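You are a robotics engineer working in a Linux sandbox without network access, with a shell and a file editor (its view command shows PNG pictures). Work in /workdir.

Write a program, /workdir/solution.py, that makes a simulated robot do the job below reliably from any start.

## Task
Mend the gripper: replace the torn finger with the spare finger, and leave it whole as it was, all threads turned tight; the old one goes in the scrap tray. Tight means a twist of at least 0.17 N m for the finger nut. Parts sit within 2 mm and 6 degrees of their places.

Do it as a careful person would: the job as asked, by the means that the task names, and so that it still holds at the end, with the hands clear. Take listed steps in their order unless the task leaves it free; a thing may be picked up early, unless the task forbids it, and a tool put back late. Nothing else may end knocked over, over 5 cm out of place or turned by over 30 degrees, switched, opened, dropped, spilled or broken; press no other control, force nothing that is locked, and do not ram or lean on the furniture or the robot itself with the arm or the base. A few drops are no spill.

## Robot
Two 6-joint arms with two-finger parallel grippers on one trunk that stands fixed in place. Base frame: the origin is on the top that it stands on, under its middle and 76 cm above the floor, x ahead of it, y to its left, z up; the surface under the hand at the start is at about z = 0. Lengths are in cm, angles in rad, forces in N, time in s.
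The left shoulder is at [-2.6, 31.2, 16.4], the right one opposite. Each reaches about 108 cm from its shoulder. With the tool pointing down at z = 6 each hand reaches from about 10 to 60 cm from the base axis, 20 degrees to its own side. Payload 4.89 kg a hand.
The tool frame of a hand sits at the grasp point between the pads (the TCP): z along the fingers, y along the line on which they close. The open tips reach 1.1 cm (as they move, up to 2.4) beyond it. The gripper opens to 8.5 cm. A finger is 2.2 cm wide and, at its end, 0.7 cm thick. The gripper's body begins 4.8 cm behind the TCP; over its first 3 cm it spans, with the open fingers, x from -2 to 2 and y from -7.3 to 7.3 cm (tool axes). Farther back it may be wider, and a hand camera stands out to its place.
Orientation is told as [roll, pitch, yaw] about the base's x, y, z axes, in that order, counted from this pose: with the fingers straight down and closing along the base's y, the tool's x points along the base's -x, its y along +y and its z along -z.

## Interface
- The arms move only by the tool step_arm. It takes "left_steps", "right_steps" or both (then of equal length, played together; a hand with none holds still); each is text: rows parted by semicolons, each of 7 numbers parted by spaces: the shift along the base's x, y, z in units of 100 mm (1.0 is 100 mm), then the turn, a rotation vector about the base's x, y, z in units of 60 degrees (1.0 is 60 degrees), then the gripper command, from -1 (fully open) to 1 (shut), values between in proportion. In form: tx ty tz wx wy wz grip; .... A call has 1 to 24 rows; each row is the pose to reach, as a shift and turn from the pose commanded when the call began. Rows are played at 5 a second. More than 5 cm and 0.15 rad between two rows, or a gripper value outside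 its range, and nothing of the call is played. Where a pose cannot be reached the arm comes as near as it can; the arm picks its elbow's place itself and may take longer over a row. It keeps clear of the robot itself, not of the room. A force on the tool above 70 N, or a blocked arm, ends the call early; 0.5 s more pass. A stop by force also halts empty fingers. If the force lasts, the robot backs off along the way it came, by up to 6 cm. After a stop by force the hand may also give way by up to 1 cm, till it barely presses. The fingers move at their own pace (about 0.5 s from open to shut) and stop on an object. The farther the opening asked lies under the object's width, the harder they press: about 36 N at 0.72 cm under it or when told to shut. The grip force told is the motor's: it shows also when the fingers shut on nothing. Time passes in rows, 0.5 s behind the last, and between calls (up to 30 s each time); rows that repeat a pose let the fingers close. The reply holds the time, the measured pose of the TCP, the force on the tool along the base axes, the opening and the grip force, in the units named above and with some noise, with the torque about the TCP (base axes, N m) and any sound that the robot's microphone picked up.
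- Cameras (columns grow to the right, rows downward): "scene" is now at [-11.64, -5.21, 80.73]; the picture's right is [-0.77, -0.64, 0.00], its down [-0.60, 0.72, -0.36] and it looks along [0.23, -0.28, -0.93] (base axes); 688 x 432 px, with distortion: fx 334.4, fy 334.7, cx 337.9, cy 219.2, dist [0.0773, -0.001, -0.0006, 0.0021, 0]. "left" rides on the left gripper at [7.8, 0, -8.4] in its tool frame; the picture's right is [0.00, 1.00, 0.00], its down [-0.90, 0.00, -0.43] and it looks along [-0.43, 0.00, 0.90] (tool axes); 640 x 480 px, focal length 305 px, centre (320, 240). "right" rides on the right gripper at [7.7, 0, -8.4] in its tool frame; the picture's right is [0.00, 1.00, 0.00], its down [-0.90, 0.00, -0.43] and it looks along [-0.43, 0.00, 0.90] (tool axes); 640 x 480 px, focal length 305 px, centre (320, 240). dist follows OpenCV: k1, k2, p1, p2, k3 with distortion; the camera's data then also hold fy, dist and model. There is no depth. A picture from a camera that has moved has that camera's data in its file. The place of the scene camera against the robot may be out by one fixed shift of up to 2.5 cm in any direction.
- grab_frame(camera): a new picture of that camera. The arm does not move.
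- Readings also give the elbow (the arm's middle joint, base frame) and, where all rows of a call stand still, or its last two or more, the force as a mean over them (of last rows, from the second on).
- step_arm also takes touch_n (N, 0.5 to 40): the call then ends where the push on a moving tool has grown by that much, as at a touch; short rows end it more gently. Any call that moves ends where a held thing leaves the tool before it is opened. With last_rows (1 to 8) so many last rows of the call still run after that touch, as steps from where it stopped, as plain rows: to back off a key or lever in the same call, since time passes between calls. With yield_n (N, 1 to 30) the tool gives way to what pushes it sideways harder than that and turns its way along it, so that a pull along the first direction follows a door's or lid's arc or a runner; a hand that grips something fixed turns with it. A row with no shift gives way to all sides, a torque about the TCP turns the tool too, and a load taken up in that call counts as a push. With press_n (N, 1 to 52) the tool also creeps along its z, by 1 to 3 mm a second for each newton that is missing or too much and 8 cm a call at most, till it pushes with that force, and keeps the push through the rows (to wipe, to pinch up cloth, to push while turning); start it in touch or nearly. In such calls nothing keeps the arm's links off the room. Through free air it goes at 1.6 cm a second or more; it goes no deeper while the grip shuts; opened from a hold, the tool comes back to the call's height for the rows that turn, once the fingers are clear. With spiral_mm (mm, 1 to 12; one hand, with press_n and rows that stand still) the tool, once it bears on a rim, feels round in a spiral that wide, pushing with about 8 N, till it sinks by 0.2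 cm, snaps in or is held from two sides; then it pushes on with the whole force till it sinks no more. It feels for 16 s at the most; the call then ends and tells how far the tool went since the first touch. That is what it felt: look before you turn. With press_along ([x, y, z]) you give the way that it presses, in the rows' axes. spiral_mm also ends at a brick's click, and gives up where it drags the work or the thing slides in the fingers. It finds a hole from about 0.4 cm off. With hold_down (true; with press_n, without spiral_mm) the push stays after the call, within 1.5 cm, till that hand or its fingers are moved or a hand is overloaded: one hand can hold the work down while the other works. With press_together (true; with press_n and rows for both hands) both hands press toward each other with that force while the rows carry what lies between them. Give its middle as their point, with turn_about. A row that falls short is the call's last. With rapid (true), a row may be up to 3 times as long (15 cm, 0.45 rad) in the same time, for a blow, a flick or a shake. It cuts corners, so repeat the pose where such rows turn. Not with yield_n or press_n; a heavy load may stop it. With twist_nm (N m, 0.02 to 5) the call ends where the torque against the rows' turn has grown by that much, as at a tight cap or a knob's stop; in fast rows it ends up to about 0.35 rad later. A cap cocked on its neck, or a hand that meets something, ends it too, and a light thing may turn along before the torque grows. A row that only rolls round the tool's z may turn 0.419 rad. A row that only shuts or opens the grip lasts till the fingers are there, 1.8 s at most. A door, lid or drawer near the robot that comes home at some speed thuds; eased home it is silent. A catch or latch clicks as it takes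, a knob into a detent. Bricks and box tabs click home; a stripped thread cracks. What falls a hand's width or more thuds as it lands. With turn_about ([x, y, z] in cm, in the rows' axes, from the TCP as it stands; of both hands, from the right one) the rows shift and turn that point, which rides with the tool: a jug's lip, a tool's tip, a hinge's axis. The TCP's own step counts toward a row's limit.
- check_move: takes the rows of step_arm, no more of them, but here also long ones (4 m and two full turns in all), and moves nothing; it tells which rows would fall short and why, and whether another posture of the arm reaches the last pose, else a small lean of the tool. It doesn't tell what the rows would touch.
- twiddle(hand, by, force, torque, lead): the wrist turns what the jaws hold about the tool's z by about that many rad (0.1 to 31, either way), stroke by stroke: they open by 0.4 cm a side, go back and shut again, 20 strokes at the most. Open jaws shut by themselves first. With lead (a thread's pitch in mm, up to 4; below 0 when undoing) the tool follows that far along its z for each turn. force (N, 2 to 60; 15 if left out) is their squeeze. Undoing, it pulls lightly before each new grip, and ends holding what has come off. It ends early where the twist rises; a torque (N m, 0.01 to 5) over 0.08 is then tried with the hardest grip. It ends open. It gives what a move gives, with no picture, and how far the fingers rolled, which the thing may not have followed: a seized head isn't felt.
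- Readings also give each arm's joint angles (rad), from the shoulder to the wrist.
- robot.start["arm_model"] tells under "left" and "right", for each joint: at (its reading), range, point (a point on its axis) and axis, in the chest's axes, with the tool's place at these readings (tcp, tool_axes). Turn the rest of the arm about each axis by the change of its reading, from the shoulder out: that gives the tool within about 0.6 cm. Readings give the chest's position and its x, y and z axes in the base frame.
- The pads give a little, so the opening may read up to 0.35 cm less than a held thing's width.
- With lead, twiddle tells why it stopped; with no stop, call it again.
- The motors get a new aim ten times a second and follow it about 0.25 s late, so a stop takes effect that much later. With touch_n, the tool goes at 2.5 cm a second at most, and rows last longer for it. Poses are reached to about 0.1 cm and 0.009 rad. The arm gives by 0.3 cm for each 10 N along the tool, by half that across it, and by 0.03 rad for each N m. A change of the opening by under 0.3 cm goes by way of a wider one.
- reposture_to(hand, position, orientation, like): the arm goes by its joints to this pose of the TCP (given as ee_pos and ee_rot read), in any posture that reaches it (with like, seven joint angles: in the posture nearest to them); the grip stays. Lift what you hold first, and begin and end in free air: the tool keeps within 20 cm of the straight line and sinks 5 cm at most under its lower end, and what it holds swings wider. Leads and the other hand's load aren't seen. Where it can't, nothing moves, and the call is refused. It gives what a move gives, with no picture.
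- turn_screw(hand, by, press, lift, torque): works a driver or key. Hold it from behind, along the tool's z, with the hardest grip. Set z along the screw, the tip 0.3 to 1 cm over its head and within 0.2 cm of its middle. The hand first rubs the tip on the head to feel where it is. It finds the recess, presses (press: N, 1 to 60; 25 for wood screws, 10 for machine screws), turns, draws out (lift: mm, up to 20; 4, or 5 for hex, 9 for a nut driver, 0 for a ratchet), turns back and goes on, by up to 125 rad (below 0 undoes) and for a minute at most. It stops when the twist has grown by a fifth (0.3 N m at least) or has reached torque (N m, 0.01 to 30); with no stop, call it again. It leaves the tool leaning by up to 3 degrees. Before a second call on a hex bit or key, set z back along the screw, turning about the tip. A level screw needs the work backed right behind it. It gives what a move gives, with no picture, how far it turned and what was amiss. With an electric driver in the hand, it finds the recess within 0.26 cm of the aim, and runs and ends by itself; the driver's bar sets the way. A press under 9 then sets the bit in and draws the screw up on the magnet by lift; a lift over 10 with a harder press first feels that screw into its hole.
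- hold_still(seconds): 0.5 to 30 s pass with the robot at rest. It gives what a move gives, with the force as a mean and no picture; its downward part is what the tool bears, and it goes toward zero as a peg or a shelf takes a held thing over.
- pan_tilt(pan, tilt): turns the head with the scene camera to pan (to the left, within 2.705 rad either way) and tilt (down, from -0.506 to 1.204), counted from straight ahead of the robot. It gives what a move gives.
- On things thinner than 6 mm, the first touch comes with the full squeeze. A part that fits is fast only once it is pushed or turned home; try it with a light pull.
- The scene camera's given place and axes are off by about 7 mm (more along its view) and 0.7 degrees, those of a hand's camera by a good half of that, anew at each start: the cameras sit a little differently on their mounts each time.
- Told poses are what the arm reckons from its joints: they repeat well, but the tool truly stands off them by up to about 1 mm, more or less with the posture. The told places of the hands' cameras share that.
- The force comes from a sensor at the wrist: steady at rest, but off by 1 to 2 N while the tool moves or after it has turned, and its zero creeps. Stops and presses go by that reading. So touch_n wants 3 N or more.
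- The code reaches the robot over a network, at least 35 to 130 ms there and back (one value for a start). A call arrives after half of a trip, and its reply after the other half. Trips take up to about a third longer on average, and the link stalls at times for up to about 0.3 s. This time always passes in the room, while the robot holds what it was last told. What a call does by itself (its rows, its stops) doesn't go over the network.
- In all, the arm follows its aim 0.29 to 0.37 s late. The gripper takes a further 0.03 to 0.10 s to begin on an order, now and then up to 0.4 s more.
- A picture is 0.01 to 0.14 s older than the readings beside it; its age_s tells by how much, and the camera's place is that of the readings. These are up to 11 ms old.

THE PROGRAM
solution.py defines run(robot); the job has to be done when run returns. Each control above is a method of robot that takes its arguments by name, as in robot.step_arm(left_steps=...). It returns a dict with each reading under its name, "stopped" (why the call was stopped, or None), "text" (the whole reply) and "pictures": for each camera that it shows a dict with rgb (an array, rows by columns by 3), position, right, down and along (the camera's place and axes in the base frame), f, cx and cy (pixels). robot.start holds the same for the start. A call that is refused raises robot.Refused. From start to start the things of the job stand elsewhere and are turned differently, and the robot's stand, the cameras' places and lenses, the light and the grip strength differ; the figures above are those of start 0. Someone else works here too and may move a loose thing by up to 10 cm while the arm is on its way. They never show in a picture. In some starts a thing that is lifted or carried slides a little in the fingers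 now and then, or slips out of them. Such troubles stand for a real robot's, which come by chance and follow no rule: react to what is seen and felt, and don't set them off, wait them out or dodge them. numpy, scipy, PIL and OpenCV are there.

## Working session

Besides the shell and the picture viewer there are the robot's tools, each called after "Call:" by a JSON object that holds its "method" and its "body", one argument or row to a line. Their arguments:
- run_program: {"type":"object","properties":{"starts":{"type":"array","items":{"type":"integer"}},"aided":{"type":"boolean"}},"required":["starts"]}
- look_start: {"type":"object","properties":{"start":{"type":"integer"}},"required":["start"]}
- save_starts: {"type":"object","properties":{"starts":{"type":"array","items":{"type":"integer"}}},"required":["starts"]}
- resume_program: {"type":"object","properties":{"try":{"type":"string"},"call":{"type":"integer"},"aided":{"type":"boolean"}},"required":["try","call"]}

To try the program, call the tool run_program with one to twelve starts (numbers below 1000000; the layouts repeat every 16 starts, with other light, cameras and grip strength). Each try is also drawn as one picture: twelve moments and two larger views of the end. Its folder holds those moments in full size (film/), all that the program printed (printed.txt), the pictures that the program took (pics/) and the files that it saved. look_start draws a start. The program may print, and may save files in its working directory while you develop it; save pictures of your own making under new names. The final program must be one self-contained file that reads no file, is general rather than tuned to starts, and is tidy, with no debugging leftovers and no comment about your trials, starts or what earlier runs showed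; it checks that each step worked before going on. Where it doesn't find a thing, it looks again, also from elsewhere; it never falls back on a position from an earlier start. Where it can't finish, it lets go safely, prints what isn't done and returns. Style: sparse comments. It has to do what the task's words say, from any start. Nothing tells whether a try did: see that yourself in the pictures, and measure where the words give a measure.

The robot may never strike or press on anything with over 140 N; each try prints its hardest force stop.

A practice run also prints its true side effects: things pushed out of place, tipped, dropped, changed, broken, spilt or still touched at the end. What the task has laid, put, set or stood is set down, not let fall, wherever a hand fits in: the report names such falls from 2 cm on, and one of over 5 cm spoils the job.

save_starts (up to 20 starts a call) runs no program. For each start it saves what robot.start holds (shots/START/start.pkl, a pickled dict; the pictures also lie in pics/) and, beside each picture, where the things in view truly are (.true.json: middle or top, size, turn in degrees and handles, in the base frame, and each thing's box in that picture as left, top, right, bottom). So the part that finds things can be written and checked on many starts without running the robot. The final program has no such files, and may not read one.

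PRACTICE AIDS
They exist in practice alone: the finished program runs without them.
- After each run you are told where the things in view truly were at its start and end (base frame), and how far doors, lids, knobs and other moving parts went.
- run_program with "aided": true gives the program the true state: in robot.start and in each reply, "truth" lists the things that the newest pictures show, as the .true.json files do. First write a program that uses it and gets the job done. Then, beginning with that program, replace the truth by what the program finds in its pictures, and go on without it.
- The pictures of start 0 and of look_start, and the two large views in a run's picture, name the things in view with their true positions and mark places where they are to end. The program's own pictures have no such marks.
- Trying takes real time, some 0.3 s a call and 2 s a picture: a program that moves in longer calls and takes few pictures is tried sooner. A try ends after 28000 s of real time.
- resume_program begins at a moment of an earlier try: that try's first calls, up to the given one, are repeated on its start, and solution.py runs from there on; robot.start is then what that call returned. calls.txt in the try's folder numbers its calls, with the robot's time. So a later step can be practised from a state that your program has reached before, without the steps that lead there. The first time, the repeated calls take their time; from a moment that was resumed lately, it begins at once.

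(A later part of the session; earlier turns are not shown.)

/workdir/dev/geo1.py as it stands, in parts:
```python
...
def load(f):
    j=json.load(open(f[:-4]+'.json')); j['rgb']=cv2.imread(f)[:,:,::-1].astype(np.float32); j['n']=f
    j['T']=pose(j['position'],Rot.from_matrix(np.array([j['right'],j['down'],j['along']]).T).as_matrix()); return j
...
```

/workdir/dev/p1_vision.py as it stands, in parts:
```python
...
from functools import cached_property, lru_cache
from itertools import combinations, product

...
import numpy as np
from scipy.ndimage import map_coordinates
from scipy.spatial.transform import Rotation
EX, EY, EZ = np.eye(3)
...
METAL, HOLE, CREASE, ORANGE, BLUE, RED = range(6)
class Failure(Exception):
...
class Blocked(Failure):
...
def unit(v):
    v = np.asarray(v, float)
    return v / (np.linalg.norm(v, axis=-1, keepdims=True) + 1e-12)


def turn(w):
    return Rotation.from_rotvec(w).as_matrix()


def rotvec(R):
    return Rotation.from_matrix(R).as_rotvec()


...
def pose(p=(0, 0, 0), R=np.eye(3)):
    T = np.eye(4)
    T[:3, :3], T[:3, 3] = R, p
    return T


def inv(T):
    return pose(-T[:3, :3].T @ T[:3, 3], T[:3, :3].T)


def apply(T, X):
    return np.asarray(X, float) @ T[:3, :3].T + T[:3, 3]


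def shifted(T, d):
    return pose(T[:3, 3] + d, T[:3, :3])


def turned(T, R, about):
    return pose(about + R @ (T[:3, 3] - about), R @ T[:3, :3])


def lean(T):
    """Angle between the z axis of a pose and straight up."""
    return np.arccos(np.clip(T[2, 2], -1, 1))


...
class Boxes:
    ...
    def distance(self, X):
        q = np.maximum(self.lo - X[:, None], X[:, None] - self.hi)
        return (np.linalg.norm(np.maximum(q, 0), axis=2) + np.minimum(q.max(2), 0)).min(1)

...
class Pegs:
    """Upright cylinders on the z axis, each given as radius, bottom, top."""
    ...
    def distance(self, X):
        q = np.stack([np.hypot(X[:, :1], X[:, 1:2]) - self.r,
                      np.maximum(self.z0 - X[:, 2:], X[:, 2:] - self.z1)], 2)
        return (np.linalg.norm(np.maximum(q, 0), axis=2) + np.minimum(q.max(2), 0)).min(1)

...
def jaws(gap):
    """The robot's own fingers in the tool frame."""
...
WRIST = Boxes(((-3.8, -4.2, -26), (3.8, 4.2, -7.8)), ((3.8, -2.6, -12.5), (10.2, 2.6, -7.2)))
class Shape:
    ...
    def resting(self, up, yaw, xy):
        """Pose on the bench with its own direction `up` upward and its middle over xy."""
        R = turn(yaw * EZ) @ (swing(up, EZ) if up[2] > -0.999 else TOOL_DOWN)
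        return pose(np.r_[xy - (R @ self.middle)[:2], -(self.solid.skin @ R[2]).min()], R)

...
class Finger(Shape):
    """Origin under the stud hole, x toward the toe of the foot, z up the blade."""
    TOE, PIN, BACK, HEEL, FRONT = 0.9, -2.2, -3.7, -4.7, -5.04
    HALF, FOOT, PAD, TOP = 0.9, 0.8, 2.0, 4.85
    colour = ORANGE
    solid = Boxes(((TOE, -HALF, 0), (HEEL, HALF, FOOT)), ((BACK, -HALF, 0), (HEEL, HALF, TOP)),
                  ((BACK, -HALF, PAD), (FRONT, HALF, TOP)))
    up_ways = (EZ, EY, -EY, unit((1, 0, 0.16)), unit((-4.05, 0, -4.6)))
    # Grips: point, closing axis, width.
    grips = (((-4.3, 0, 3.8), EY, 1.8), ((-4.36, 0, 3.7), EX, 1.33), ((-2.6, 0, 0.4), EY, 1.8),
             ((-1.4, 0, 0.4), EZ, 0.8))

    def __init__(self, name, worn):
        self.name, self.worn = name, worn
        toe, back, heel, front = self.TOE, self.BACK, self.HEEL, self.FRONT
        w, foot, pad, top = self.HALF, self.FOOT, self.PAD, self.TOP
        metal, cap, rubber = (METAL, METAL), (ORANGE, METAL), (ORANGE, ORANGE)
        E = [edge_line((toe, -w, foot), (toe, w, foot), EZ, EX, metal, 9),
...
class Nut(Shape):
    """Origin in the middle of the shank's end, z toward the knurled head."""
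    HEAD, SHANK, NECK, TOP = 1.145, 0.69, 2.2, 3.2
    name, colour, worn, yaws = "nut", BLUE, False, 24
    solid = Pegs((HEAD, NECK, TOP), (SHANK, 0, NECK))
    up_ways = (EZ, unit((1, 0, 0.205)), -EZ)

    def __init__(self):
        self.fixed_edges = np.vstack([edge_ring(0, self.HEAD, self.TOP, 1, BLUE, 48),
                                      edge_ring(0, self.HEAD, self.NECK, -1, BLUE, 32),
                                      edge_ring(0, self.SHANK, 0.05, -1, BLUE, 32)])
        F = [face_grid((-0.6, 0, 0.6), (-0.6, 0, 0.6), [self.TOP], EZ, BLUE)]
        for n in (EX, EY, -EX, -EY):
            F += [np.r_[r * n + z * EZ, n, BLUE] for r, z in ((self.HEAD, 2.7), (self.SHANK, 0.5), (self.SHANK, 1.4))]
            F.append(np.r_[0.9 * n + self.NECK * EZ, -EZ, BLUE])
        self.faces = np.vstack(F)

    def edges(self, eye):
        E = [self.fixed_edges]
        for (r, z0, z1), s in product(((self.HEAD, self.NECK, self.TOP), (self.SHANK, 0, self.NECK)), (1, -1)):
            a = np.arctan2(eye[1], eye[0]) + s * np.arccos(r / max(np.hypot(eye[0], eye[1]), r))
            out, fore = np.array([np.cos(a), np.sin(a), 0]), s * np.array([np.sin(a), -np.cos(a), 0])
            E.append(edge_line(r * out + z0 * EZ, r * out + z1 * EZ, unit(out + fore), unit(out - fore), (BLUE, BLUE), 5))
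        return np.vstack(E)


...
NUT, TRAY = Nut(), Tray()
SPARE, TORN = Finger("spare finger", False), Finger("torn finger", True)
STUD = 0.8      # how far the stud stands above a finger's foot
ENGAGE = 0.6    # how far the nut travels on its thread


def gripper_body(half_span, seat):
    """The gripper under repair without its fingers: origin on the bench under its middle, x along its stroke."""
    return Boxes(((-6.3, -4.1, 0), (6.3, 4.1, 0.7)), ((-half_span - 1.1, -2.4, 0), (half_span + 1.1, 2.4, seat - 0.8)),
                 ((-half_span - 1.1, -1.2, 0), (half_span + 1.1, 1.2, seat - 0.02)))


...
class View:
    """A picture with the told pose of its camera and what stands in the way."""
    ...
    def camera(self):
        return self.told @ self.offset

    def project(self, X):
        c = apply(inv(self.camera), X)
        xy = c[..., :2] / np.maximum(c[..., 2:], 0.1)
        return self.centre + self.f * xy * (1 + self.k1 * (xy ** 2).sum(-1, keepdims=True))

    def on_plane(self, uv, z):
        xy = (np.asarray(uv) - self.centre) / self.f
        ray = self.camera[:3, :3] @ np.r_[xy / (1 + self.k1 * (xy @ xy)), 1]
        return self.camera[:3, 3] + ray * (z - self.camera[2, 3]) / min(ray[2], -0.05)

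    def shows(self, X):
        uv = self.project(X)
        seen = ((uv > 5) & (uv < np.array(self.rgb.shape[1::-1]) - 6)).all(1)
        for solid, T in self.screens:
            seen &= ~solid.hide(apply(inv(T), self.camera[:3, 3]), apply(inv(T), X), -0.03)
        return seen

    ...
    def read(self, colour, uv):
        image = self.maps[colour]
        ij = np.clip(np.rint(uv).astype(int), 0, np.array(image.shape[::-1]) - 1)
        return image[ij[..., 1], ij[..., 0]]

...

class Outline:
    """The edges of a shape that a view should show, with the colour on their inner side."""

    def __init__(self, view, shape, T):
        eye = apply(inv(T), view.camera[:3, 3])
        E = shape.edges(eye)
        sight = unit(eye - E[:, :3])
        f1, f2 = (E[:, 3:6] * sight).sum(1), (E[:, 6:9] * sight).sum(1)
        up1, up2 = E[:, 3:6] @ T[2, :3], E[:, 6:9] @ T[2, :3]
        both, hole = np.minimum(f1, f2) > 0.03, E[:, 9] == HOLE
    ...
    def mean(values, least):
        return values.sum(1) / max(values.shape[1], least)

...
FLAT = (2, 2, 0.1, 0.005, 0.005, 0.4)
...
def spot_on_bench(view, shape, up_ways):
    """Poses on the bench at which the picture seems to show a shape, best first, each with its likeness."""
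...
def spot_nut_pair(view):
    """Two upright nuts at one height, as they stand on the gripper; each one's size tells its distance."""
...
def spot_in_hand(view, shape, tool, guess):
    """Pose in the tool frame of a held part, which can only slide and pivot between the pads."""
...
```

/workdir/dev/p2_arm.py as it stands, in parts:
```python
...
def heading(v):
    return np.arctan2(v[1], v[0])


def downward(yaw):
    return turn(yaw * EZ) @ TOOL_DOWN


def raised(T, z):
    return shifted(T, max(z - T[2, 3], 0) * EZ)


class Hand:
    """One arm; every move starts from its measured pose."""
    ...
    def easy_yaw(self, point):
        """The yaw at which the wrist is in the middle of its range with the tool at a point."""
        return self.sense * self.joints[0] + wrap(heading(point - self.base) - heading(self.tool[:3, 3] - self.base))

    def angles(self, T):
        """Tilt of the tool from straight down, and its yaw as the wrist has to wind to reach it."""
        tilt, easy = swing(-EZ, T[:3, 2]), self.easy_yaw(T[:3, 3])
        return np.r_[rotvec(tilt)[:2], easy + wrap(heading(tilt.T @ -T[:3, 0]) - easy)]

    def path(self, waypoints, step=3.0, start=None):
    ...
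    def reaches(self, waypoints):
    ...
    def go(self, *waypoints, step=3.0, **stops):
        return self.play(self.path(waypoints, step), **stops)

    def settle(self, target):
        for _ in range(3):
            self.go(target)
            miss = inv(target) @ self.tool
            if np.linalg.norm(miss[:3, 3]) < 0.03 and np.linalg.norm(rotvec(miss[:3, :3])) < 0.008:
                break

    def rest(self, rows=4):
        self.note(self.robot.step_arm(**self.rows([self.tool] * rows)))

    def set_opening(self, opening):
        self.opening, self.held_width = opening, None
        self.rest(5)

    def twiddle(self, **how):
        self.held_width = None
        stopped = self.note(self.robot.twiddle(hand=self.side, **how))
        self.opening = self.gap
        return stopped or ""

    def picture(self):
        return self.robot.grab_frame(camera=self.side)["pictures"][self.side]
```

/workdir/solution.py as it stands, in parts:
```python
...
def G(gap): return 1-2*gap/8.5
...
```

View /workdir/pics/a.png

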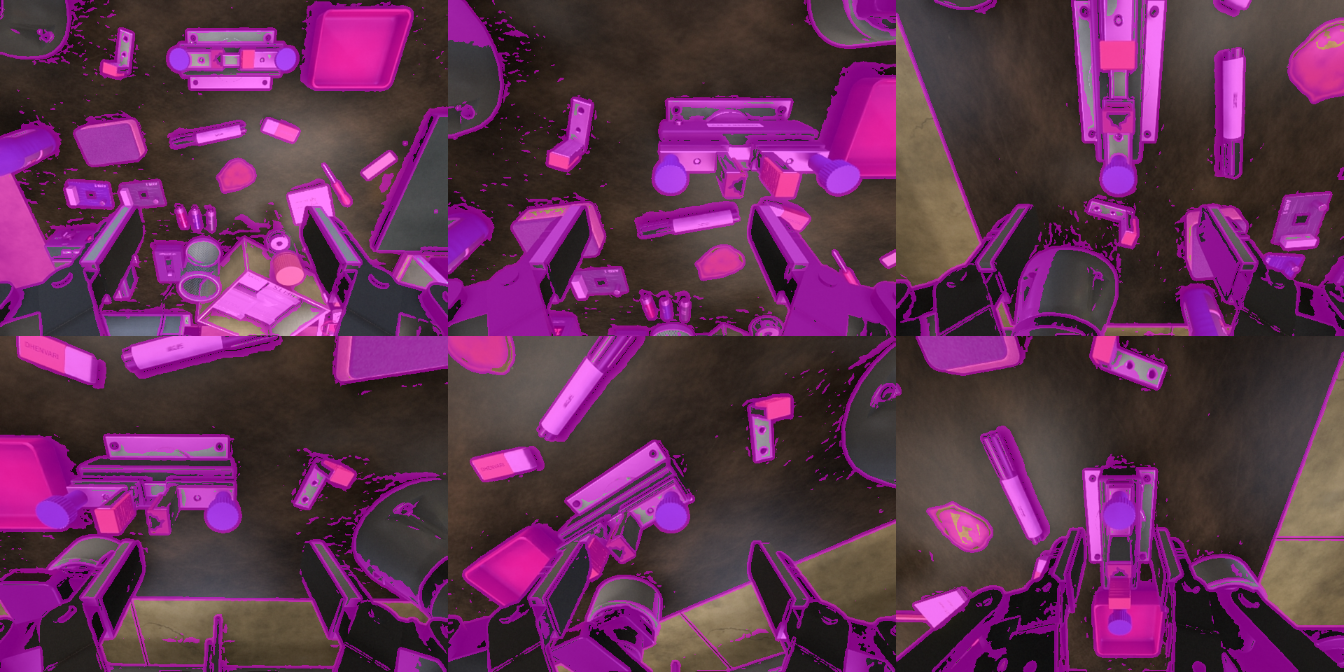

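```bash
cd /workdir && python3 - <<'E'
s=open('dev/p1_vision.py').read()
s=s.replace("from scipy.ndimage import map_coordinates","from scipy.ndimage import distance_transform_edt, label, map_coordinates")
s=s.replace("grips = (((-4.3, 0, 3.8), EY, 1.8),","grips = (((-4.3, 0, 3.7), EY, 1.8),")
s=s.replace("""    up_ways = (EZ, unit((1, 0, 0.205)), -EZ)
""","""    up_ways = (EZ, unit((1, 0, 0.205)), -EZ)
    grips = tuple(((0, 0, 2.7), turn(a * EZ) @ EY, 2.29) for a in np.arange(8) * np.pi / 8)
""")
s=s.replace("""ENGAGE = 0.6    # how far the nut travels on its thread
""","""ENGAGE = 0.6    # how far the nut travels on its thread
SEAT = 6.6      # height of the carriages that the fingers stand on
MAST = Pegs((5.5, 0, 80))
""")
s=s.replace("""def gripper_body(half_span, seat):""","""def gripper_body(half_span):""").replace("2.4, seat - 0.8","2.4, SEAT - 0.8").replace("1.2, seat - 0.02","1.2, SEAT - 0.02")
s=s.replace("""    def shows(self, X):""","""    def shows(self, X, grow=-0.03):""").replace("apply(inv(T), X), -0.03)\n        return seen","apply(inv(T), X), grow)\n        return seen")
s=s.replace("""class Outline:
""",'''class Bench:
    """Which cells of the bench round a point were bare when last seen."""
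    CELL, COUNT = 0.5, 121

    def __init__(self, centre):
        axis = (np.arange(self.COUNT) - self.COUNT // 2) * self.CELL
        self.cells = np.array([(centre[0] + x, centre[1] + y, 0) for x, y in product(axis, axis)])
        self.near = np.linalg.norm(self.cells[:, :2] - centre[:2], axis=1) < 10
        self.bare = np.zeros(len(self.cells), bool)

    def note(self, view):
        shade = np.log(cv2.GaussianBlur(view.rgb, (0, 0), 1.5) + 25)
        slope = np.hypot(cv2.Sobel(shade, -1, 1, 0), cv2.Sobel(shade, -1, 0, 1)).max(2) / 8
        seen = view.shows(self.cells, 0.7) & (unit(view.camera[:3, 3] - self.cells)[:, 2] > 0.65)
        if seen.sum() < 200:
            return
        j, i = np.rint(view.project(self.cells[seen])).astype(int).T
        tint = shade - np.median(shade[i, j], 0)
        busy = np.uint8((slope > 0.035) | (np.ptp(tint, axis=2) > 0.35) | (np.abs(tint.mean(2)) > 0.9))
        _, patch, stats, _ = cv2.connectedComponentsWithStats(busy)
        busy = cv2.dilate(busy * (stats[patch, 4] > 80), np.ones((5, 5), np.uint8))
        self.bare[seen] = busy[i, j] == 0

    def room(self):
        """For each cell, the distance to the nearest one that is not known to be bare."""
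        areas = label(self.bare.reshape(self.COUNT, -1))[0]
        top = np.isin(areas, areas.ravel()[self.near & self.bare])
        return distance_transform_edt(np.pad(top, 1))[1:-1, 1:-1].ravel() * self.CELL


class Outline:
''')
s+='''

def rubber_left(view, T):
    """Share of a finger's cap and pad that still shows whole orange rubber; None if neither is in sight."""
    eye, F = apply(inv(T), view.camera[:3, 3]), SPARE.faces[:18]
    X = apply(T, F[(F[:, 3:6] * unit(eye - F[:, :3])).sum(1) > 0.3, :3])
    X = X[view.shows(X)]
    return view.read(ORANGE, view.project(X)).mean() if len(X) > 4 else None
'''
open('dev/p1_vision.py','w').write(s)
E
cat > dev/p3_job.py <<'E'


# ---------------------------------------------------------------- job

GRIP_DEPTH = 0.7    # how far beyond the TCP a part is best held
PLAY = 0.8          # room left on each side of a part when the jaws open
TIGHT = 0.25        # N m


def square_grip(shape, T):
    """Tool pose for the grip in which an upright part is fitted: from above, the camera over the part's +x."""
    return T @ pose(np.array(shape.grips[0][0]) + GRIP_DEPTH * EZ, np.diag([1.0, -1.0, -1.0]))


def grasps(shape, T):
    """Tool poses that grip a part at T with a level closing line, each with the width and a cost."""
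    for (point, axis, width), side in product(shape.grips, (1, -1)):
        y = side * T[:3, :3] @ axis
        if abs(y[2]) < 0.15:
            for tilt, depth in product(np.arange(-4, 5) * 0.22, (GRIP_DEPTH, 1.4, 2.0)):
                z = turn(tilt * y) @ unit(y * y[2] - EZ)
                yield pose(apply(T, point) - depth * z, np.c_[np.cross(y, z), y, z]), width, abs(tilt) + depth


def viewpoint(point, yaw, height):
    """Tool pose at a height above a point from which the camera sees it in front of the jaws."""
    R = downward(yaw)
    return pose(point + height * EZ - (5.0 - 0.3 * max(height - 10, 0)) * R[:, 0], R)


class Job:
    def __init__(self, robot):
        self.hand, self.other = Hand(robot, "left"), Hand(robot, "right")
        self.mounts, self.offset = [], np.eye(4)
        self.bench, self.body, self.centre = None, [], None
        self.places = {}
        self.load, self.in_hand, self.bias = None, None, np.eye(4)
        self.todo = ["undo the nut", "put the torn finger in the scrap tray", "fit the spare finger", "tighten the nut"]

    # ------------------------------------------------------------ seeing

    def things(self, but=None):
        return self.body + [(shape.solid, T) for shape, T in self.places.items() if shape is not but]

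    def look(self, at=None):
        """A picture in which all known things except `at` count as standing in the way."""
        view = View(self.hand.picture())
        if self.bench is None:
            self.mounts.append(inv(self.hand.tool) @ view.told)
        mounts = np.array(self.mounts)
        view.tool = view.told @ inv(pose(mounts[:, :3, 3].mean(0), Rotation.from_matrix(mounts[:, :3, :3]).mean().as_matrix()))
        view.offset = self.offset
        view.screens = [(jaws(round(self.hand.gap, 1)), view.tool)]
        if self.bench:
            if self.load:
                view.screens.append((self.load.solid, view.tool @ self.in_hand))
            view.screens += self.body
            self.bench.note(view)
            del view.screens[1:]
            view.screens += self.body + [(shape.solid, T) for shape, T in self.places.items()
                                         if shape is not at and T[2, 3] > SEAT - 1]
        return view

    def views_from(self, poses, at=None):
        for T in poses:
            try:
                self.travel(T)
            except Blocked:
                continue
            yield self.look(at)

    def views_of(self, point, heights, at=None):
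        now = self.hand.angles(self.hand.tool)[2]
        yaws = sorted(self.hand.easy_yaw(point) + np.array([-2.3, -0.8, 0.8, 2.3]), key=lambda yaw: abs(yaw - now))
        return self.views_from([viewpoint(point, yaw, height) for height in heights for yaw in yaws], at)

    def spot(self, view, shape, up_ways):
        for score, T in spot_on_bench(view, shape, up_ways):
            if score < (0.45 if shape is TRAY else 0.6):
                break
            if shape in (SPARE, TORN):
                rubber = rubber_left(view, T)
                if rubber is not None and (rubber < 0.7) != shape.worn:
                    continue
            return T
        return None

    def find(self, shape):
        """Look for a loose thing where it last was, then all round, and confirm it from near."""
        last = self.places.pop(shape, None)
        near = [] if last is None else islice(self.views_of(apply(last, shape.middle), [14], shape), 2)
        for view in chain(near, self.views_of(self.centre, [26, 34], shape)):
            T = self.spot(view, shape, shape.up_ways)
            if T is None:
                continue
            point = apply(T, shape.middle)
            if np.linalg.norm(point - view.camera[:3, 3]) > 26:
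                closer = (self.spot(v, shape, shape.up_ways) for v in islice(self.views_of(point, [14], shape), 2))
                T = next((found for found in closer if found is not None), None)
            if T is not None:
                self.places[shape] = T
                return T
        raise Failure(f"the {shape.name} was not found")

    # ------------------------------------------------------------ moving

    def clearance(self, tool, gap, load=None, but=None):
        """Least distance from the hand to the bench and the known things, and the same for its load."""
        parts = [(jaws(round(gap, 1)), tool), (WRIST, tool)] + ([load] if load else [])
        least = min(apply(tool, solid.skin)[:, 2].min() + 0.3 for solid, _ in parts[:2])
        for (a, A), (b, B) in product(parts, self.things(but) + [(MAST, np.eye(4))] * 0):
            if np.linalg.norm((A - B)[:2, 3]) < 35:
                least = min(least, b.distance(apply(inv(B) @ A, a.skin)).min(), a.distance(apply(inv(A) @ B, b.skin)).min())
        return least

    def route(self, target):
        """Waypoints to a pose: up, across at the lowest height that is clear, and down."""
        hand = self.hand
        hang = max(-apply(hand.tool @ self.in_hand, self.load.solid.skin)[:, 2].min() + hand.tool[2, 3], 2.5) if self.load else 2.5
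        far = np.linalg.norm((target - hand.tool)[:2, 3]) > 2.5
        for height in hang + np.array([4.5, 8.5, 13.5, 20] if far else [0, 4.5, 8.5, 13.5, 20]):
            a, b = raised(hand.tool, height), raised(target, height)
            middle = (a[:3, 3] + b[:3, 3]) / 2
            aside = pose(middle + 14 * unit(middle * (1, 1, 0) + 8 * EX), hand.path([b], start=a)[len(hand.path([b], start=a)) // 2][:3, :3])
            for across in ([b], [aside, b]):
                poses = hand.path(across, 2.0, a)
                if all(self.clearance(T, hand.opening if not self.load else hand.gap,
                                      self.load and (self.load.solid, T @ self.in_hand)) > 1.0 for T in poses[::2] + [b]):
                    waypoints = [a] * bool(a[2, 3] > hand.tool[2, 3]) + across + [target] * bool(b[2, 3] > target[2, 3])
                    if hand.reaches(waypoints):
                        return waypoints
                    if not hand.reaches([raised(hand.tool, 25), raised(target, 25), target][-1:]) and False:
                        break
        raise Blocked("there is no clear way for the arm")

    def travel(self, target):
        self.hand.go(*self.route(target))

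    def park_other_arm(self, nuts):
        """Fold the idle arm and swing it round to the back, away from the gripper."""
        arm = self.other
        arm.go(raised(arm.tool, 50))
        offset, out = 13.3, (arm.tool[:3, 3] - arm.base) * (1, 1, 0)
        azimuth = heading(out) - np.arcsin(offset / np.linalg.norm(out))
        poses = []
        for radius in np.linspace(np.linalg.norm(out), 24, 4)[1:]:
            poses.append(pose(arm.base + turn((azimuth + np.arcsin(offset / radius)) * EZ) @ (radius * EX) + 50 * EZ, arm.tool[:3, :3]))
        swings = np.linspace(0, 2.4 - arm.joints[0], 12)[1:]
        arm.go(*poses)
        start = arm.tool
        for some in np.array_split(swings, 3):
            arm.go(*[turned(start, turn(a * EZ), arm.base) for a in some], step=4.0)

    # ------------------------------------------------------------ survey

    def survey(self):
        hand = self.hand
        hand.go(raised(hand.tool, 30))
        stands = [pose((x, y, 30), downward(0)) for x, y in ((22, -12), (22, 10), (34, -12), (34, 10), (16, -22))]
        self.park_other_arm(None)
        for view in self.views_from(stands):
            nuts = spot_nut_pair(view)
            if nuts:
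                break
        else:
            raise Failure("the gripper to be mended was not found")
        views, across = [view], heading(nuts[0][:3, 3] - nuts[1][:3, 3])
        nuts = [pose(view.on_plane(view.project(apply(T, NUT.TOP * EZ)), SEAT + Finger.FOOT + NUT.TOP) - NUT.TOP * EZ) for T in nuts]
        middle = (nuts[0][:3, 3] + nuts[1][:3, 3]) / 2 + NUT.TOP * EZ
        easy = hand.easy_yaw(middle)
        stands = [viewpoint(middle, easy + yaw, height) for yaw, height in ((-0.6, 8), (-2.2, 14), (-1.0, 18), (1.4, 8))]
        for view in self.views_from(stands):
            view.offset = views[0].offset
            views.append(view)
            nuts, share = fit(views, [(NUT, T, (1, 1, 0.01, 0.001, 0.001, 0.001)) for T in nuts], (14, 8, 4, 2, 1.5), True)
        if len(views) < 3 or share < 0.6:
            raise Failure("the gripper could not be measured")
        self.offset = views[0].offset
        a, b = (T[:3, 3] - Finger.FOOT * EZ for T in nuts)
        seats = [pose(p, turn(heading(p - q) * EZ)) for p, q in ((a, b), (b, a))]
        rubber = [np.median([r for r in (rubber_left(v, T) for v in views) if r is not None] or [1]) for T in seats]
        if abs(rubber[0] - rubber[1]) < 0.2:
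            raise Failure("neither finger looks torn")
        self.seat, sound = seats if rubber[0] < rubber[1] else seats[::-1]
        self.centre = (a + b) / 2 * (1, 1, 0)
        self.body = [(gripper_body(np.linalg.norm(a - b) / 2), pose(self.centre, sound[:3, :3])),
                     (SPARE.solid, sound), (NUT.solid, shifted(sound, Finger.FOOT * EZ))]
        self.places = {TORN: self.seat, NUT: shifted(self.seat, Finger.FOOT * EZ)}
        self.bench = Bench(self.centre)
        for view in views:
            view.screens += self.body
            self.bench.note(view)
        for shape in (TRAY, SPARE):
            T = next((T for T in (self.spot(v, shape, [EZ]) for v in views) if T is not None), None)
            self.places[shape] = self.find(shape) if T is None else T
        self.aim_at_stud()

    def aim_at_stud(self):
        """Measure the stud by its nut from the very posture in which parts will be set on it."""
        self.travel(shifted(square_grip(SPARE, self.seat), 3.5 * EZ))
        (T,), share = fit([self.look(NUT)], [(NUT, self.places[NUT], (0.3, 0.3, 0.001, 0.001, 0.001, 0.001))])
        if share < 0.6:
            raise Failure("the nut could not be measured")
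        self.seat = shifted(self.seat, (T - self.places[NUT])[:3, 3])
        self.places.update({TORN: self.seat, NUT: shifted(self.seat, Finger.FOOT * EZ)})

    # ------------------------------------------------------------ picking and placing

    def close_on(self, shape, tool, width):
        """Lower the open jaws round a part and shut them; the part is then the load."""
        hand = self.hand
        hand.opening = width + 2 * PLAY
        self.travel(shifted(tool, 3.5 * EZ))
        hand.settle(shifted(tool, 3.5 * EZ))
        if hand.go(tool, step=0.5, touch_n=5):
            hand.go(shifted(hand.tool, 4 * EZ))
            raise Blocked(f"the jaws met something at the {shape.name}")
        hand.settle(tool)
        hand.set_opening(0)
        if abs(hand.gap - width) > 0.3:
            hand.set_opening(width + 2 * PLAY)
            hand.go(shifted(hand.tool, 4 * EZ))
            raise Blocked(f"the jaws missed the {shape.name}")
        hand.held_width = width
        self.load, self.in_hand = shape, inv(hand.tool) @ self.places.pop(shape)

    def let_go(self):
        hand = self.hand
        self.places[self.load] = hand.tool @ self.in_hand
        self.load = None
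        hand.set_opening(hand.gap + 2 * PLAY)

    def set_down(self, T):
        """Lower the load to about the pose T until it touches, and leave it there."""
        hand, tool = self.hand, T @ inv(self.in_hand)
        self.travel(shifted(tool, 2.0 * EZ))
        touched = hand.go(shifted(tool, -0.8 * EZ), step=0.15, touch_n=3)
        if not touched or hand.tool[2, 3] > tool[2, 3] + 1.9:
            hand.go(shifted(tool, 3 * EZ))
            raise Blocked(f"the {self.load.name} found no footing")
        self.let_go()
        hand.go(shifted(hand.tool, 4 * EZ))

    def free_places(self, shape, count=6):
        """Roomy spots on the bench, best first."""
        room, cells = self.bench.room(), self.bench.cells
        for solid, T in self.things() + [(MAST, np.eye(4))]:
            room = np.minimum(room, solid.distance(apply(inv(T), cells + 0.3 * EZ)))
        worth = np.minimum(room, 5.5) - 0.05 * np.linalg.norm(cells - self.seat[:3, 3] * (1, 1, 0), axis=1)
        worth[room < (2.5 if shape is NUT else 3.5)] = -np.inf
        for _ in range(count):
            best = cells[worth.argmax()]
            if worth.max() == -np.inf:
                return
            worth[np.linalg.norm(cells - best, axis=1) < 4] = -np.inf
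            yield best[:2]

    def placings(self, shape, spots, in_hand, gap, now, floor=0.0):
        """Upright poses at some spots in which a held part can be left, with little turning of the hand first."""
        for xy in spots:
            options = []
            for yaw in np.arange(16) * np.pi / 8:
                T = shifted(shape.resting(EZ, yaw, xy), floor * EZ)
                tool = T @ inv(in_hand)
                wound = self.hand.angles(tool)[2]
                if abs(wound - self.hand.easy_yaw(tool[:3, 3])) < 2.8:
                    options.append((abs(wound - now), T, tool))
            for _, T, tool in sorted(options, key=lambda option: option[0]):
                if self.clearance(tool, gap + 2 * PLAY, but=shape) > 0.4:
                    yield T

    def leave_at(self, spots, floor=0.0):
        hand, shape = self.hand, self.load
        for T in self.placings(shape, spots, self.in_hand, hand.gap, hand.angles(hand.tool)[2], floor):
            try:
                return self.set_down(T)
            except Blocked:
                pass
        raise Failure(f"there is no place to leave the {shape.name}")

    def fetch(self, shape):
        """Take a loose part in the square grip."""
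        hand = self.hand
        T = self.find(shape)
        if shape is NUT:
            T = pose(T[:3, 3], self.seat[:3, :3])
        tool = square_grip(shape, T)
        hand.opening = shape.grips[0][2] + 2 * PLAY
        self.travel(shifted(tool, 5 * EZ))
        (T,), share = fit([self.look(shape)], [(shape, T, FLAT if shape is SPARE else (1, 1, 0.001, 0.001, 0.001, 0.001))])
        self.places[shape] = T
        self.close_on(shape, square_grip(shape, T), shape.grips[0][2])
        view = self.look()
        self.in_hand = inv(view.tool) @ T
        seen, share = spot_in_hand(view, shape, view.tool, self.in_hand)
        self.bias = inv(seen) @ self.in_hand

    def check_load(self):
        view = self.look()
        seen, share = spot_in_hand(view, self.load, view.tool, self.in_hand @ inv(self.bias))
        self.in_hand = seen @ self.bias
        return share

    # ------------------------------------------------------------ steps

    def undo_nut(self):
        hand = self.hand
        self.close_on(NUT, square_grip(NUT, self.places[NUT]), 2.29)
        for _ in range(6):
            if "come off" in hand.twiddle(by=-31, force=20, torque=0.5, lead=-1.0):
                break
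        else:
            self.let_go()
            raise Failure("the nut does not come off")
        hand.opening, hand.held_width = 0, 2.29
        hand.go(shifted(hand.tool, 3 * EZ), step=1.0)
        self.check_load()
        self.leave_at(self.free_places(NUT))

    def scrap_torn_finger(self):
        hand = self.hand
        tray = self.find(TRAY)
        self.close_on(TORN, square_grip(TORN, self.seat), 1.8)
        hand.go(shifted(hand.tool, 3 * EZ), step=0.5)
        self.leave_at([tray[:2, 3]], TRAY.FLOOR)

    def fit_spare(self):
        hand = self.hand
        self.fetch(SPARE)
        hover = shifted(self.seat, (Finger.FOOT + STUD + 1.2) * EZ)
        self.travel(hover @ inv(self.in_hand))
        self.check_load()
        hand.settle(shifted(hover, -0.8 * EZ) @ inv(self.in_hand))
        self.check_load()
        for lift in (1.2, 0.6, -0.1):
            touched = hand.go(shifted(self.seat, lift * EZ) @ inv(self.in_hand), step=0.07, touch_n=3)
            hand.rest()
            self.check_load()
            if touched:
                break
        self.let_go()
        hand.go(shifted(hand.tool, 4 * EZ))
        self.look(SPARE)

    def screw_nut(self):
        hand = self.hand
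        self.fetch(NUT)
        entry = shifted(self.seat, (Finger.FOOT + ENGAGE) * EZ)
        self.travel(shifted(entry, 2 * EZ) @ inv(self.in_hand))
        self.check_load()
        hand.settle(shifted(entry, 0.6 * EZ) @ inv(self.in_hand))
        hand.go(shifted(entry, -0.4 * EZ) @ inv(self.in_hand), step=0.05, touch_n=3)
        self.look()
        self.load = None
        for _ in range(5):
            if "rose" in hand.twiddle(by=31, force=15, torque=TIGHT, lead=1.0):
                break
        self.look()
        hand.go(shifted(hand.tool, 8 * EZ))
        self.look()

    def work(self):
        self.survey()
        for step in (self.undo_nut, self.scrap_torn_finger, self.fit_spare, self.screw_nut):
            step()
            self.todo.pop(0)


def run(robot):
    job = Job(robot)
    try:
        job.work()
    except Failure as failure:
        print(f"Stopped: {failure}. Not done: {', '.join(job.todo)}.")
E
sed -i 's/^from itertools import combinations, product/from itertools import chain, combinations, islice, product/' dev/p1_vision.py
cat > dev/tail.py <<'E'


# ================================================================ practice only
import sys, time, pickle, traceback, base64
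np.set_printoptions(precision=3, suppress=True, linewidth=200)
_N = [0]
def _d(T): return f"{T[:3,3]} yaw {np.degrees(np.arctan2(T[1,0],T[0,0])):.1f} lean {np.degrees(lean(T)):.1f}"
def _h(H): return f"{H[:3,3]} pitch {np.degrees(np.arctan2(H[0,2],-H[2,2])):.1f}"
class _Robot:
    def __init__(s, r): s.r, s.start, s.Refused = r, r.start, r.Refused
    def __getattr__(s, name):
        def call(**k):
            r = getattr(s.r, name)(**k); _N[0] += 1
            if name == 'grab_frame':
                t = [t for t in r.get('truth', []) if t['name'] in ('finger nut', 'torn finger', 'spare finger', 'scrap tray')]
                print(f"[{_N[0]}] pic", '; '.join(f"{x['name'].split()[x['name'][0]=='f']} {x['centre']} {x.get('yaw')} {x.get('tilt')}" for x in t))
            elif name == 'check_move':
                if 'every row' not in r['text']: print(f"[{_N[0]}] check:", r['text'][:170].replace('\n', ' '))
            else:
                side = 'right' if 'right_steps' in k else 'left'
                extra = {a: b for a, b in k.items() if not a.endswith('steps')}
                if _N[0] == 1: print(list(r))
                print(f"[{_N[0]}] {r['time']} {name[:4]} {side[0]} {r[side+'_ee_pos']} {r[side+'_ee_rot']} gap {r[side+'_finger_gap']} F {r.get(side+'_mean force', r[side+'_wrist_force'])} M {r[side+'_moment']}", extra or '', r['stopped'] or '')
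            return r
        return call
def _trace(owner, name, show=None):
    f = getattr(owner, name) if owner else globals()[name]
    def g(*a, **k):
        t = time.process_time()
        if show is None: print(f"== {name}", *[x.name for x in a if isinstance(x, Shape)])
        try: r = f(*a, **k)
        except Failure as e:
            print(f"!! {name}: {type(e).__name__} {e}"); raise
        if show: print(f"   {name} ({time.process_time()-t:.1f}s):", show(r, *a))
        return r
    setattr(owner, name, g) if owner else globals().__setitem__(name, g)
def _state(job):
    names = {NUT: 'NUT', TRAY: 'TRAY', SPARE: 'SPARE', TORN: 'TORN', None: None}
    d = {k: v for k, v in vars(job).items() if k not in ('hand', 'other', 'body', 'bench', 'places', 'load')}
    d.update(places={names[s]: T for s, T in job.places.items()}, load=names[job.load], bare=np.packbits(job.bench.bare), sound=job.body[1][1], opening=job.hand.opening, n=_N[0])
    pickle.dump(d, open(f'state_{_N[0]}.pkl', 'wb')); print('   state', _N[0])
for _n in ('undo_nut', 'scrap_torn_finger', 'fit_spare', 'screw_nut'):
    def _w(f):
        def g(job): _state(job); return f(job)
        return g
    setattr(Job, _n, _w(getattr(Job, _n)))
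for _n in ('undo_nut', 'scrap_torn_finger', 'fit_spare', 'screw_nut', 'fetch', 'find', 'close_on', 'set_down', 'travel'):
    _trace(Job, _n, False if _n == 'travel' else None)
_trace(Job, 'survey', lambda r, j: f"seat {_d(j.seat)} offset {j.offset[:3,3]} {rotvec(j.offset[:3,:3])}")
_trace(Job, 'check_load', lambda r, j: f"{r} in hand {_h(j.in_hand)} -> {_d(j.hand.tool @ j.in_hand)}")
_trace(None, 'spot_in_hand', lambda r, v, s, t, g: f"{_h(r[0])} share {r[1]:.2f} guess {_h(g)}")
_trace(None, 'spot_on_bench', lambda r, v, s, u: f"{s.name} " + ' | '.join(f"{q:.2f} {apply(T, s.middle)} {np.degrees(np.arctan2(T[1,0],T[0,0])):.0f} {np.degrees(lean(T)):.0f}" for q, T in r[:3]))
_fit = fit
def fit(views, things, *a, **k):
    r = _fit(views, things, *a, **k)
    if sys._getframe(1).f_locals.get('self').__class__ is Job: print('   fit', things[0][0].name, [_d(T) for T in r[0]], f"{r[1]:.2f}")
    return r
RESUME = None
#RESUME_HERE
if RESUME:
    def _survey(job):
        d = pickle.loads(base64.b64decode(RESUME)); G = globals()
        _N[0] = d.pop('n'); job.hand.opening = d.pop('opening'); sound = d.pop('sound'); bare = d.pop('bare')
        d['places'] = {G[k]: T for k, T in d['places'].items()}; d['load'] = G.get(d['load'])
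        vars(job).update(d)
        job.body = [(gripper_body(np.linalg.norm(sound[:2, 3] - job.centre[:2])), pose(job.centre, sound[:3, :3])), (SPARE.solid, sound), (NUT.solid, shifted(sound, Finger.FOOT * EZ))]
        job.bench = Bench(job.centre); job.bench.bare = np.unpackbits(bare)[:len(job.bench.bare)].astype(bool)
        for name in ('undo_nut', 'scrap_torn_finger', 'fit_spare', 'screw_nut')[:4 - len(job.todo)]:
            setattr(job, name, lambda: job.todo.insert(0, ''))
    Job.survey = _survey
_run = run
def run(robot):
    try: _run(_Robot(robot))
    except Exception: traceback.print_exc(file=sys.stdout)
E
cat > dev/build.sh <<'E'
#!/bin/bash
# build.sh final | debug [state.pkl]
cd /workdir/dev
cat p1_vision.py p2_arm.py p3_job.py > lib.py
cp lib.py ../solution.py
if [ "$1" != final ]; then
  if [ -n "$2" ]; then sed "s|^#RESUME_HERE|RESUME = '$(base64 -w0 "$2")'|" tail.py >> ../solution.py; else cat tail.py >> ../solution.py; fi
fi
python3 -c "import ast;ast.parse(open('/workdir/solution.py').read())" && wc -l ../solution.py
E
chmod +x dev/build.sh; dev/build.sh debug; OMP_NUM_THREADS=1 python3 -c "import solution"; rm -rf __pycache__
```

```text
1155 ../solution.py
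```

Call:
{"method": "run_program", "body": {
  "starts": [1],
  "aided": true
}}

```text
start 1: the program ran to its end; ended at 357 s after 117 calls; force stops 0; side effects: none; picture: runs/009_start1/film.png
truly, at the start (base frame, cm): gripper finger middle [14.0, -6.9, 9.0], turned 90.0 degrees; spare finger middle [12.9, -27.4, 2.4], turned 162.0 degrees; finger nut middle [14.0, -4.9, 9.0], turned -90.0 degrees; finger nut middle [14.0, -17.1, 9.0], turned -90.0 degrees; torn finger middle [14.0, -15.1, 9.0], turned -90.0 degrees; scrap top [12.8, 7.5, 0.4], turned -90.0 degrees; yellow jar lid middle [51.2, 0.6, 8.5], turned -90.0 degrees; flux remover bottle middle [28.0, -48.0, 11.2], turned 110.0 degrees; preheater dial middle [47.3, -45.5, 2.7], turned to 0.0 degrees (shut 0.0, open 180.0); washer jar middle [51.2, 0.6, 4.8], turned -90.0 degrees; sticky note pad middle [41.0, 6.1, 0.9], turned -70.0 degrees; steel washer middle [51.1, 0.5, 1.5], turned -30.0 degrees; yellow pencil middle [46.4, 7.4, 0.4], turned -92.0 degrees; circuit board middle [39.0, -40.0, 0.7], turned -94.0 degrees; driver bit middle [42.9, 10.2, 0.3], turned -88.0 degrees; small screwdriver middle [36.3, 10.6, 0.7], turned -53.0 degrees
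truly, at the end (base frame, cm): gripper finger middle [14.0, -6.9, 9.0], turned 90.0 degrees; spare finger middle [14.0, -15.1, 9.0], turned -91.0 degrees; finger nut middle [14.0, -4.9, 9.0], turned -90.0 degrees; finger nut middle [5.4, -13.0, 1.0], turned 56.0 degrees; torn finger middle [11.9, 8.4, 2.8], turned -90.0 degrees; scrap top [12.8, 7.5, 0.4], turned -90.0 degrees; marker pen middle [26.0, -15.0, 0.9], turned -78.0 degrees; sponge middle [27.0, -32.0, 1.6]; eraser middle [25.0, -2.0, 0.6], turned -110.0 degrees; scrap tray middle [12.8, 7.5, 1.4], turned -90.0 degrees; flux remover bottle middle [28.0, -48.0, 11.2], turned 110.0 degrees; circuit board middle [39.0, -29.0, 0.7], turned -84.0 degrees; flux remover bottle trigger middle [29.0, -50.9, 18.0], turned to -0.0 degrees (shut 0.0, open 20.0); circuit board middle [39.0, -40.0, 0.7], turned -94.0 degrees; aa battery middle [44.3, -21.2, 0.7], turned 10.0 degrees; aa battery middle [44.6, -18.2, 0.7], turned 5.0 degrees
truly, parts that move: preheater dial turns from 0 (shut) to 180 (open) degrees: 0 at the start, 0 to 0 on the way, 0 at the end; flux remover bottle trigger turns from 0 (shut) to 20 (open) degrees: -0 at the start, -0 to -0 on the way, -0 at the end
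-0.4] M [-0.01, 0.05, -0.01]  
[99] pic spare [14.0, -15.1, 9.0] -91.0 0; nut [14.0, -4.9, 9.0] -90.0 0; nut [5.5, -21.7, 1.6] 69.0 0; torn [11.9, 8.4, 2.8] -90.0 0; scrap [12.8, 7.5, 1.4] -90.0 0
== screw_nut
   state 99
== fetch nut
== find nut
[101] 338.5 step l [7.64, -18.35, 15.33] [-0.003, 0.002, 0.96] gap 3.4 F [-0.1, 0.5, -0.2] M [-0.06, -0.05, -0.03]  
[102] pic spare [14.0, -15.1, 9.0] -91.0 0; nut [14.0, -4.9, 9.0] -90.0 0; nut [5.5, -21.7, 1.6] 69.0 0; torn [11.9, 8.4, 2.8] -90.0 0; scrap [12.8, 7.5, 1.4] -90.0 0
   spot_on_bench (0.1s): nut 0.98 [  5.484 -21.671   1.602] -3 0 | 0.59 [ 45.844 -17.514   1.001] -28 78 | 0.40 [  5.748 -21.281   1.605] 174 180
[104] 341.0 step l [5.54, -21.69, 8.39] [0.0, -0.002, 1.569] gap 3.92 F [0.2, 0.3, 0.6] M [-0.05, 0.03, 0.0]  
[105] pic spare [14.0, -15.1, 9.0] -91.0 0; nut [14.0, -4.9, 9.0] -90.0 0; nut [5.4, -13.0, 1.0] 56.0 79; torn [11.9, 8.4, 2.8] -90.0 0; scrap [12.8, 7.5, 1.4] -90.0 0
   fit nut ['[  5.484 -21.671   0.002] yaw -90.3 lean 0.0'] 0.00
== close_on nut
[107] 342.5 step l [5.47, -21.65, 6.92] [0.0, -0.002, 1.569] gap 3.92 F [0.0, 0.0, -0.1] M [-0.01, 0.0, -0.01]  
[108] 343.7 step l [5.48, -21.65, 6.93] [0.0, -0.002, 1.569] gap 3.92 F [0.3, 0.0, -0.3] M [0.01, 0.04, -0.01]  
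[109] 344.8 step l [5.49, -21.63, 6.82] [0.005, 0.007, 1.56] gap 3.92 F [0.3, 0.2, 0.5] M [-0.03, 0.03, -0.01]  
[110] 345.9 step l [5.51, -21.79, 6.91] [0.0, -0.002, 1.569] gap 3.92 F [0.2, 0.4, 0.1] M [-0.06, 0.01, 0.0]  
[111] 348.4 step l [5.48, -21.62, 3.39] [-0.007, 0.002, 1.569] gap 3.92 F [0.2, -0.1, 0.0] M [0.0, 0.02, 0.01] {'touch_n': 5} 
[112] 349.6 step l [5.48, -21.62, 3.4] [0.002, -0.002, 1.569] gap 3.92 F [0.0, -0.3, 0.2] M [0.05, 0.0, 0.0]  
[113] 350.7 step l [5.44, -21.69, 3.38] [0.002, -0.002, 1.561] gap 3.92 F [0.0, 0.0, 0.3] M [0.01, 0.0, -0.01]  
[114] 351.8 step l [5.51, -21.75, 3.52] [0.002, -0.002, 1.569] gap 3.92 F [-0.1, -0.6, -0.3] M [0.08, -0.02, -0.01]  
[115] 353.9 step l [5.5, -21.72, 3.5] [-0.007, 0.002, 1.569] gap 0.0 F [-0.05, -0.05, -0.29] M [-0.05, -0.05, -0.01]  
[116] 356.1 step l [5.5, -21.72, 3.5] [-0.007, 0.002, 1.569] gap 3.89 F [-0.23, -0.08, -0.28] M [0.03, -0.04, -0.01]  
[117] 357.4 step l [5.5, -21.69, 7.45] [0.0, 0.002, 1.569] gap 3.89 F [0.2, -0.4, -0.5] M [0.06, 0.03, -0.02]  
!! close_on: Blocked the jaws missed the nut
!! fetch: Blocked the jaws missed the nut
!! screw_nut: Blocked the jaws missed the nut
Stopped: the jaws missed the nut. Not done: tighten the nut.
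```

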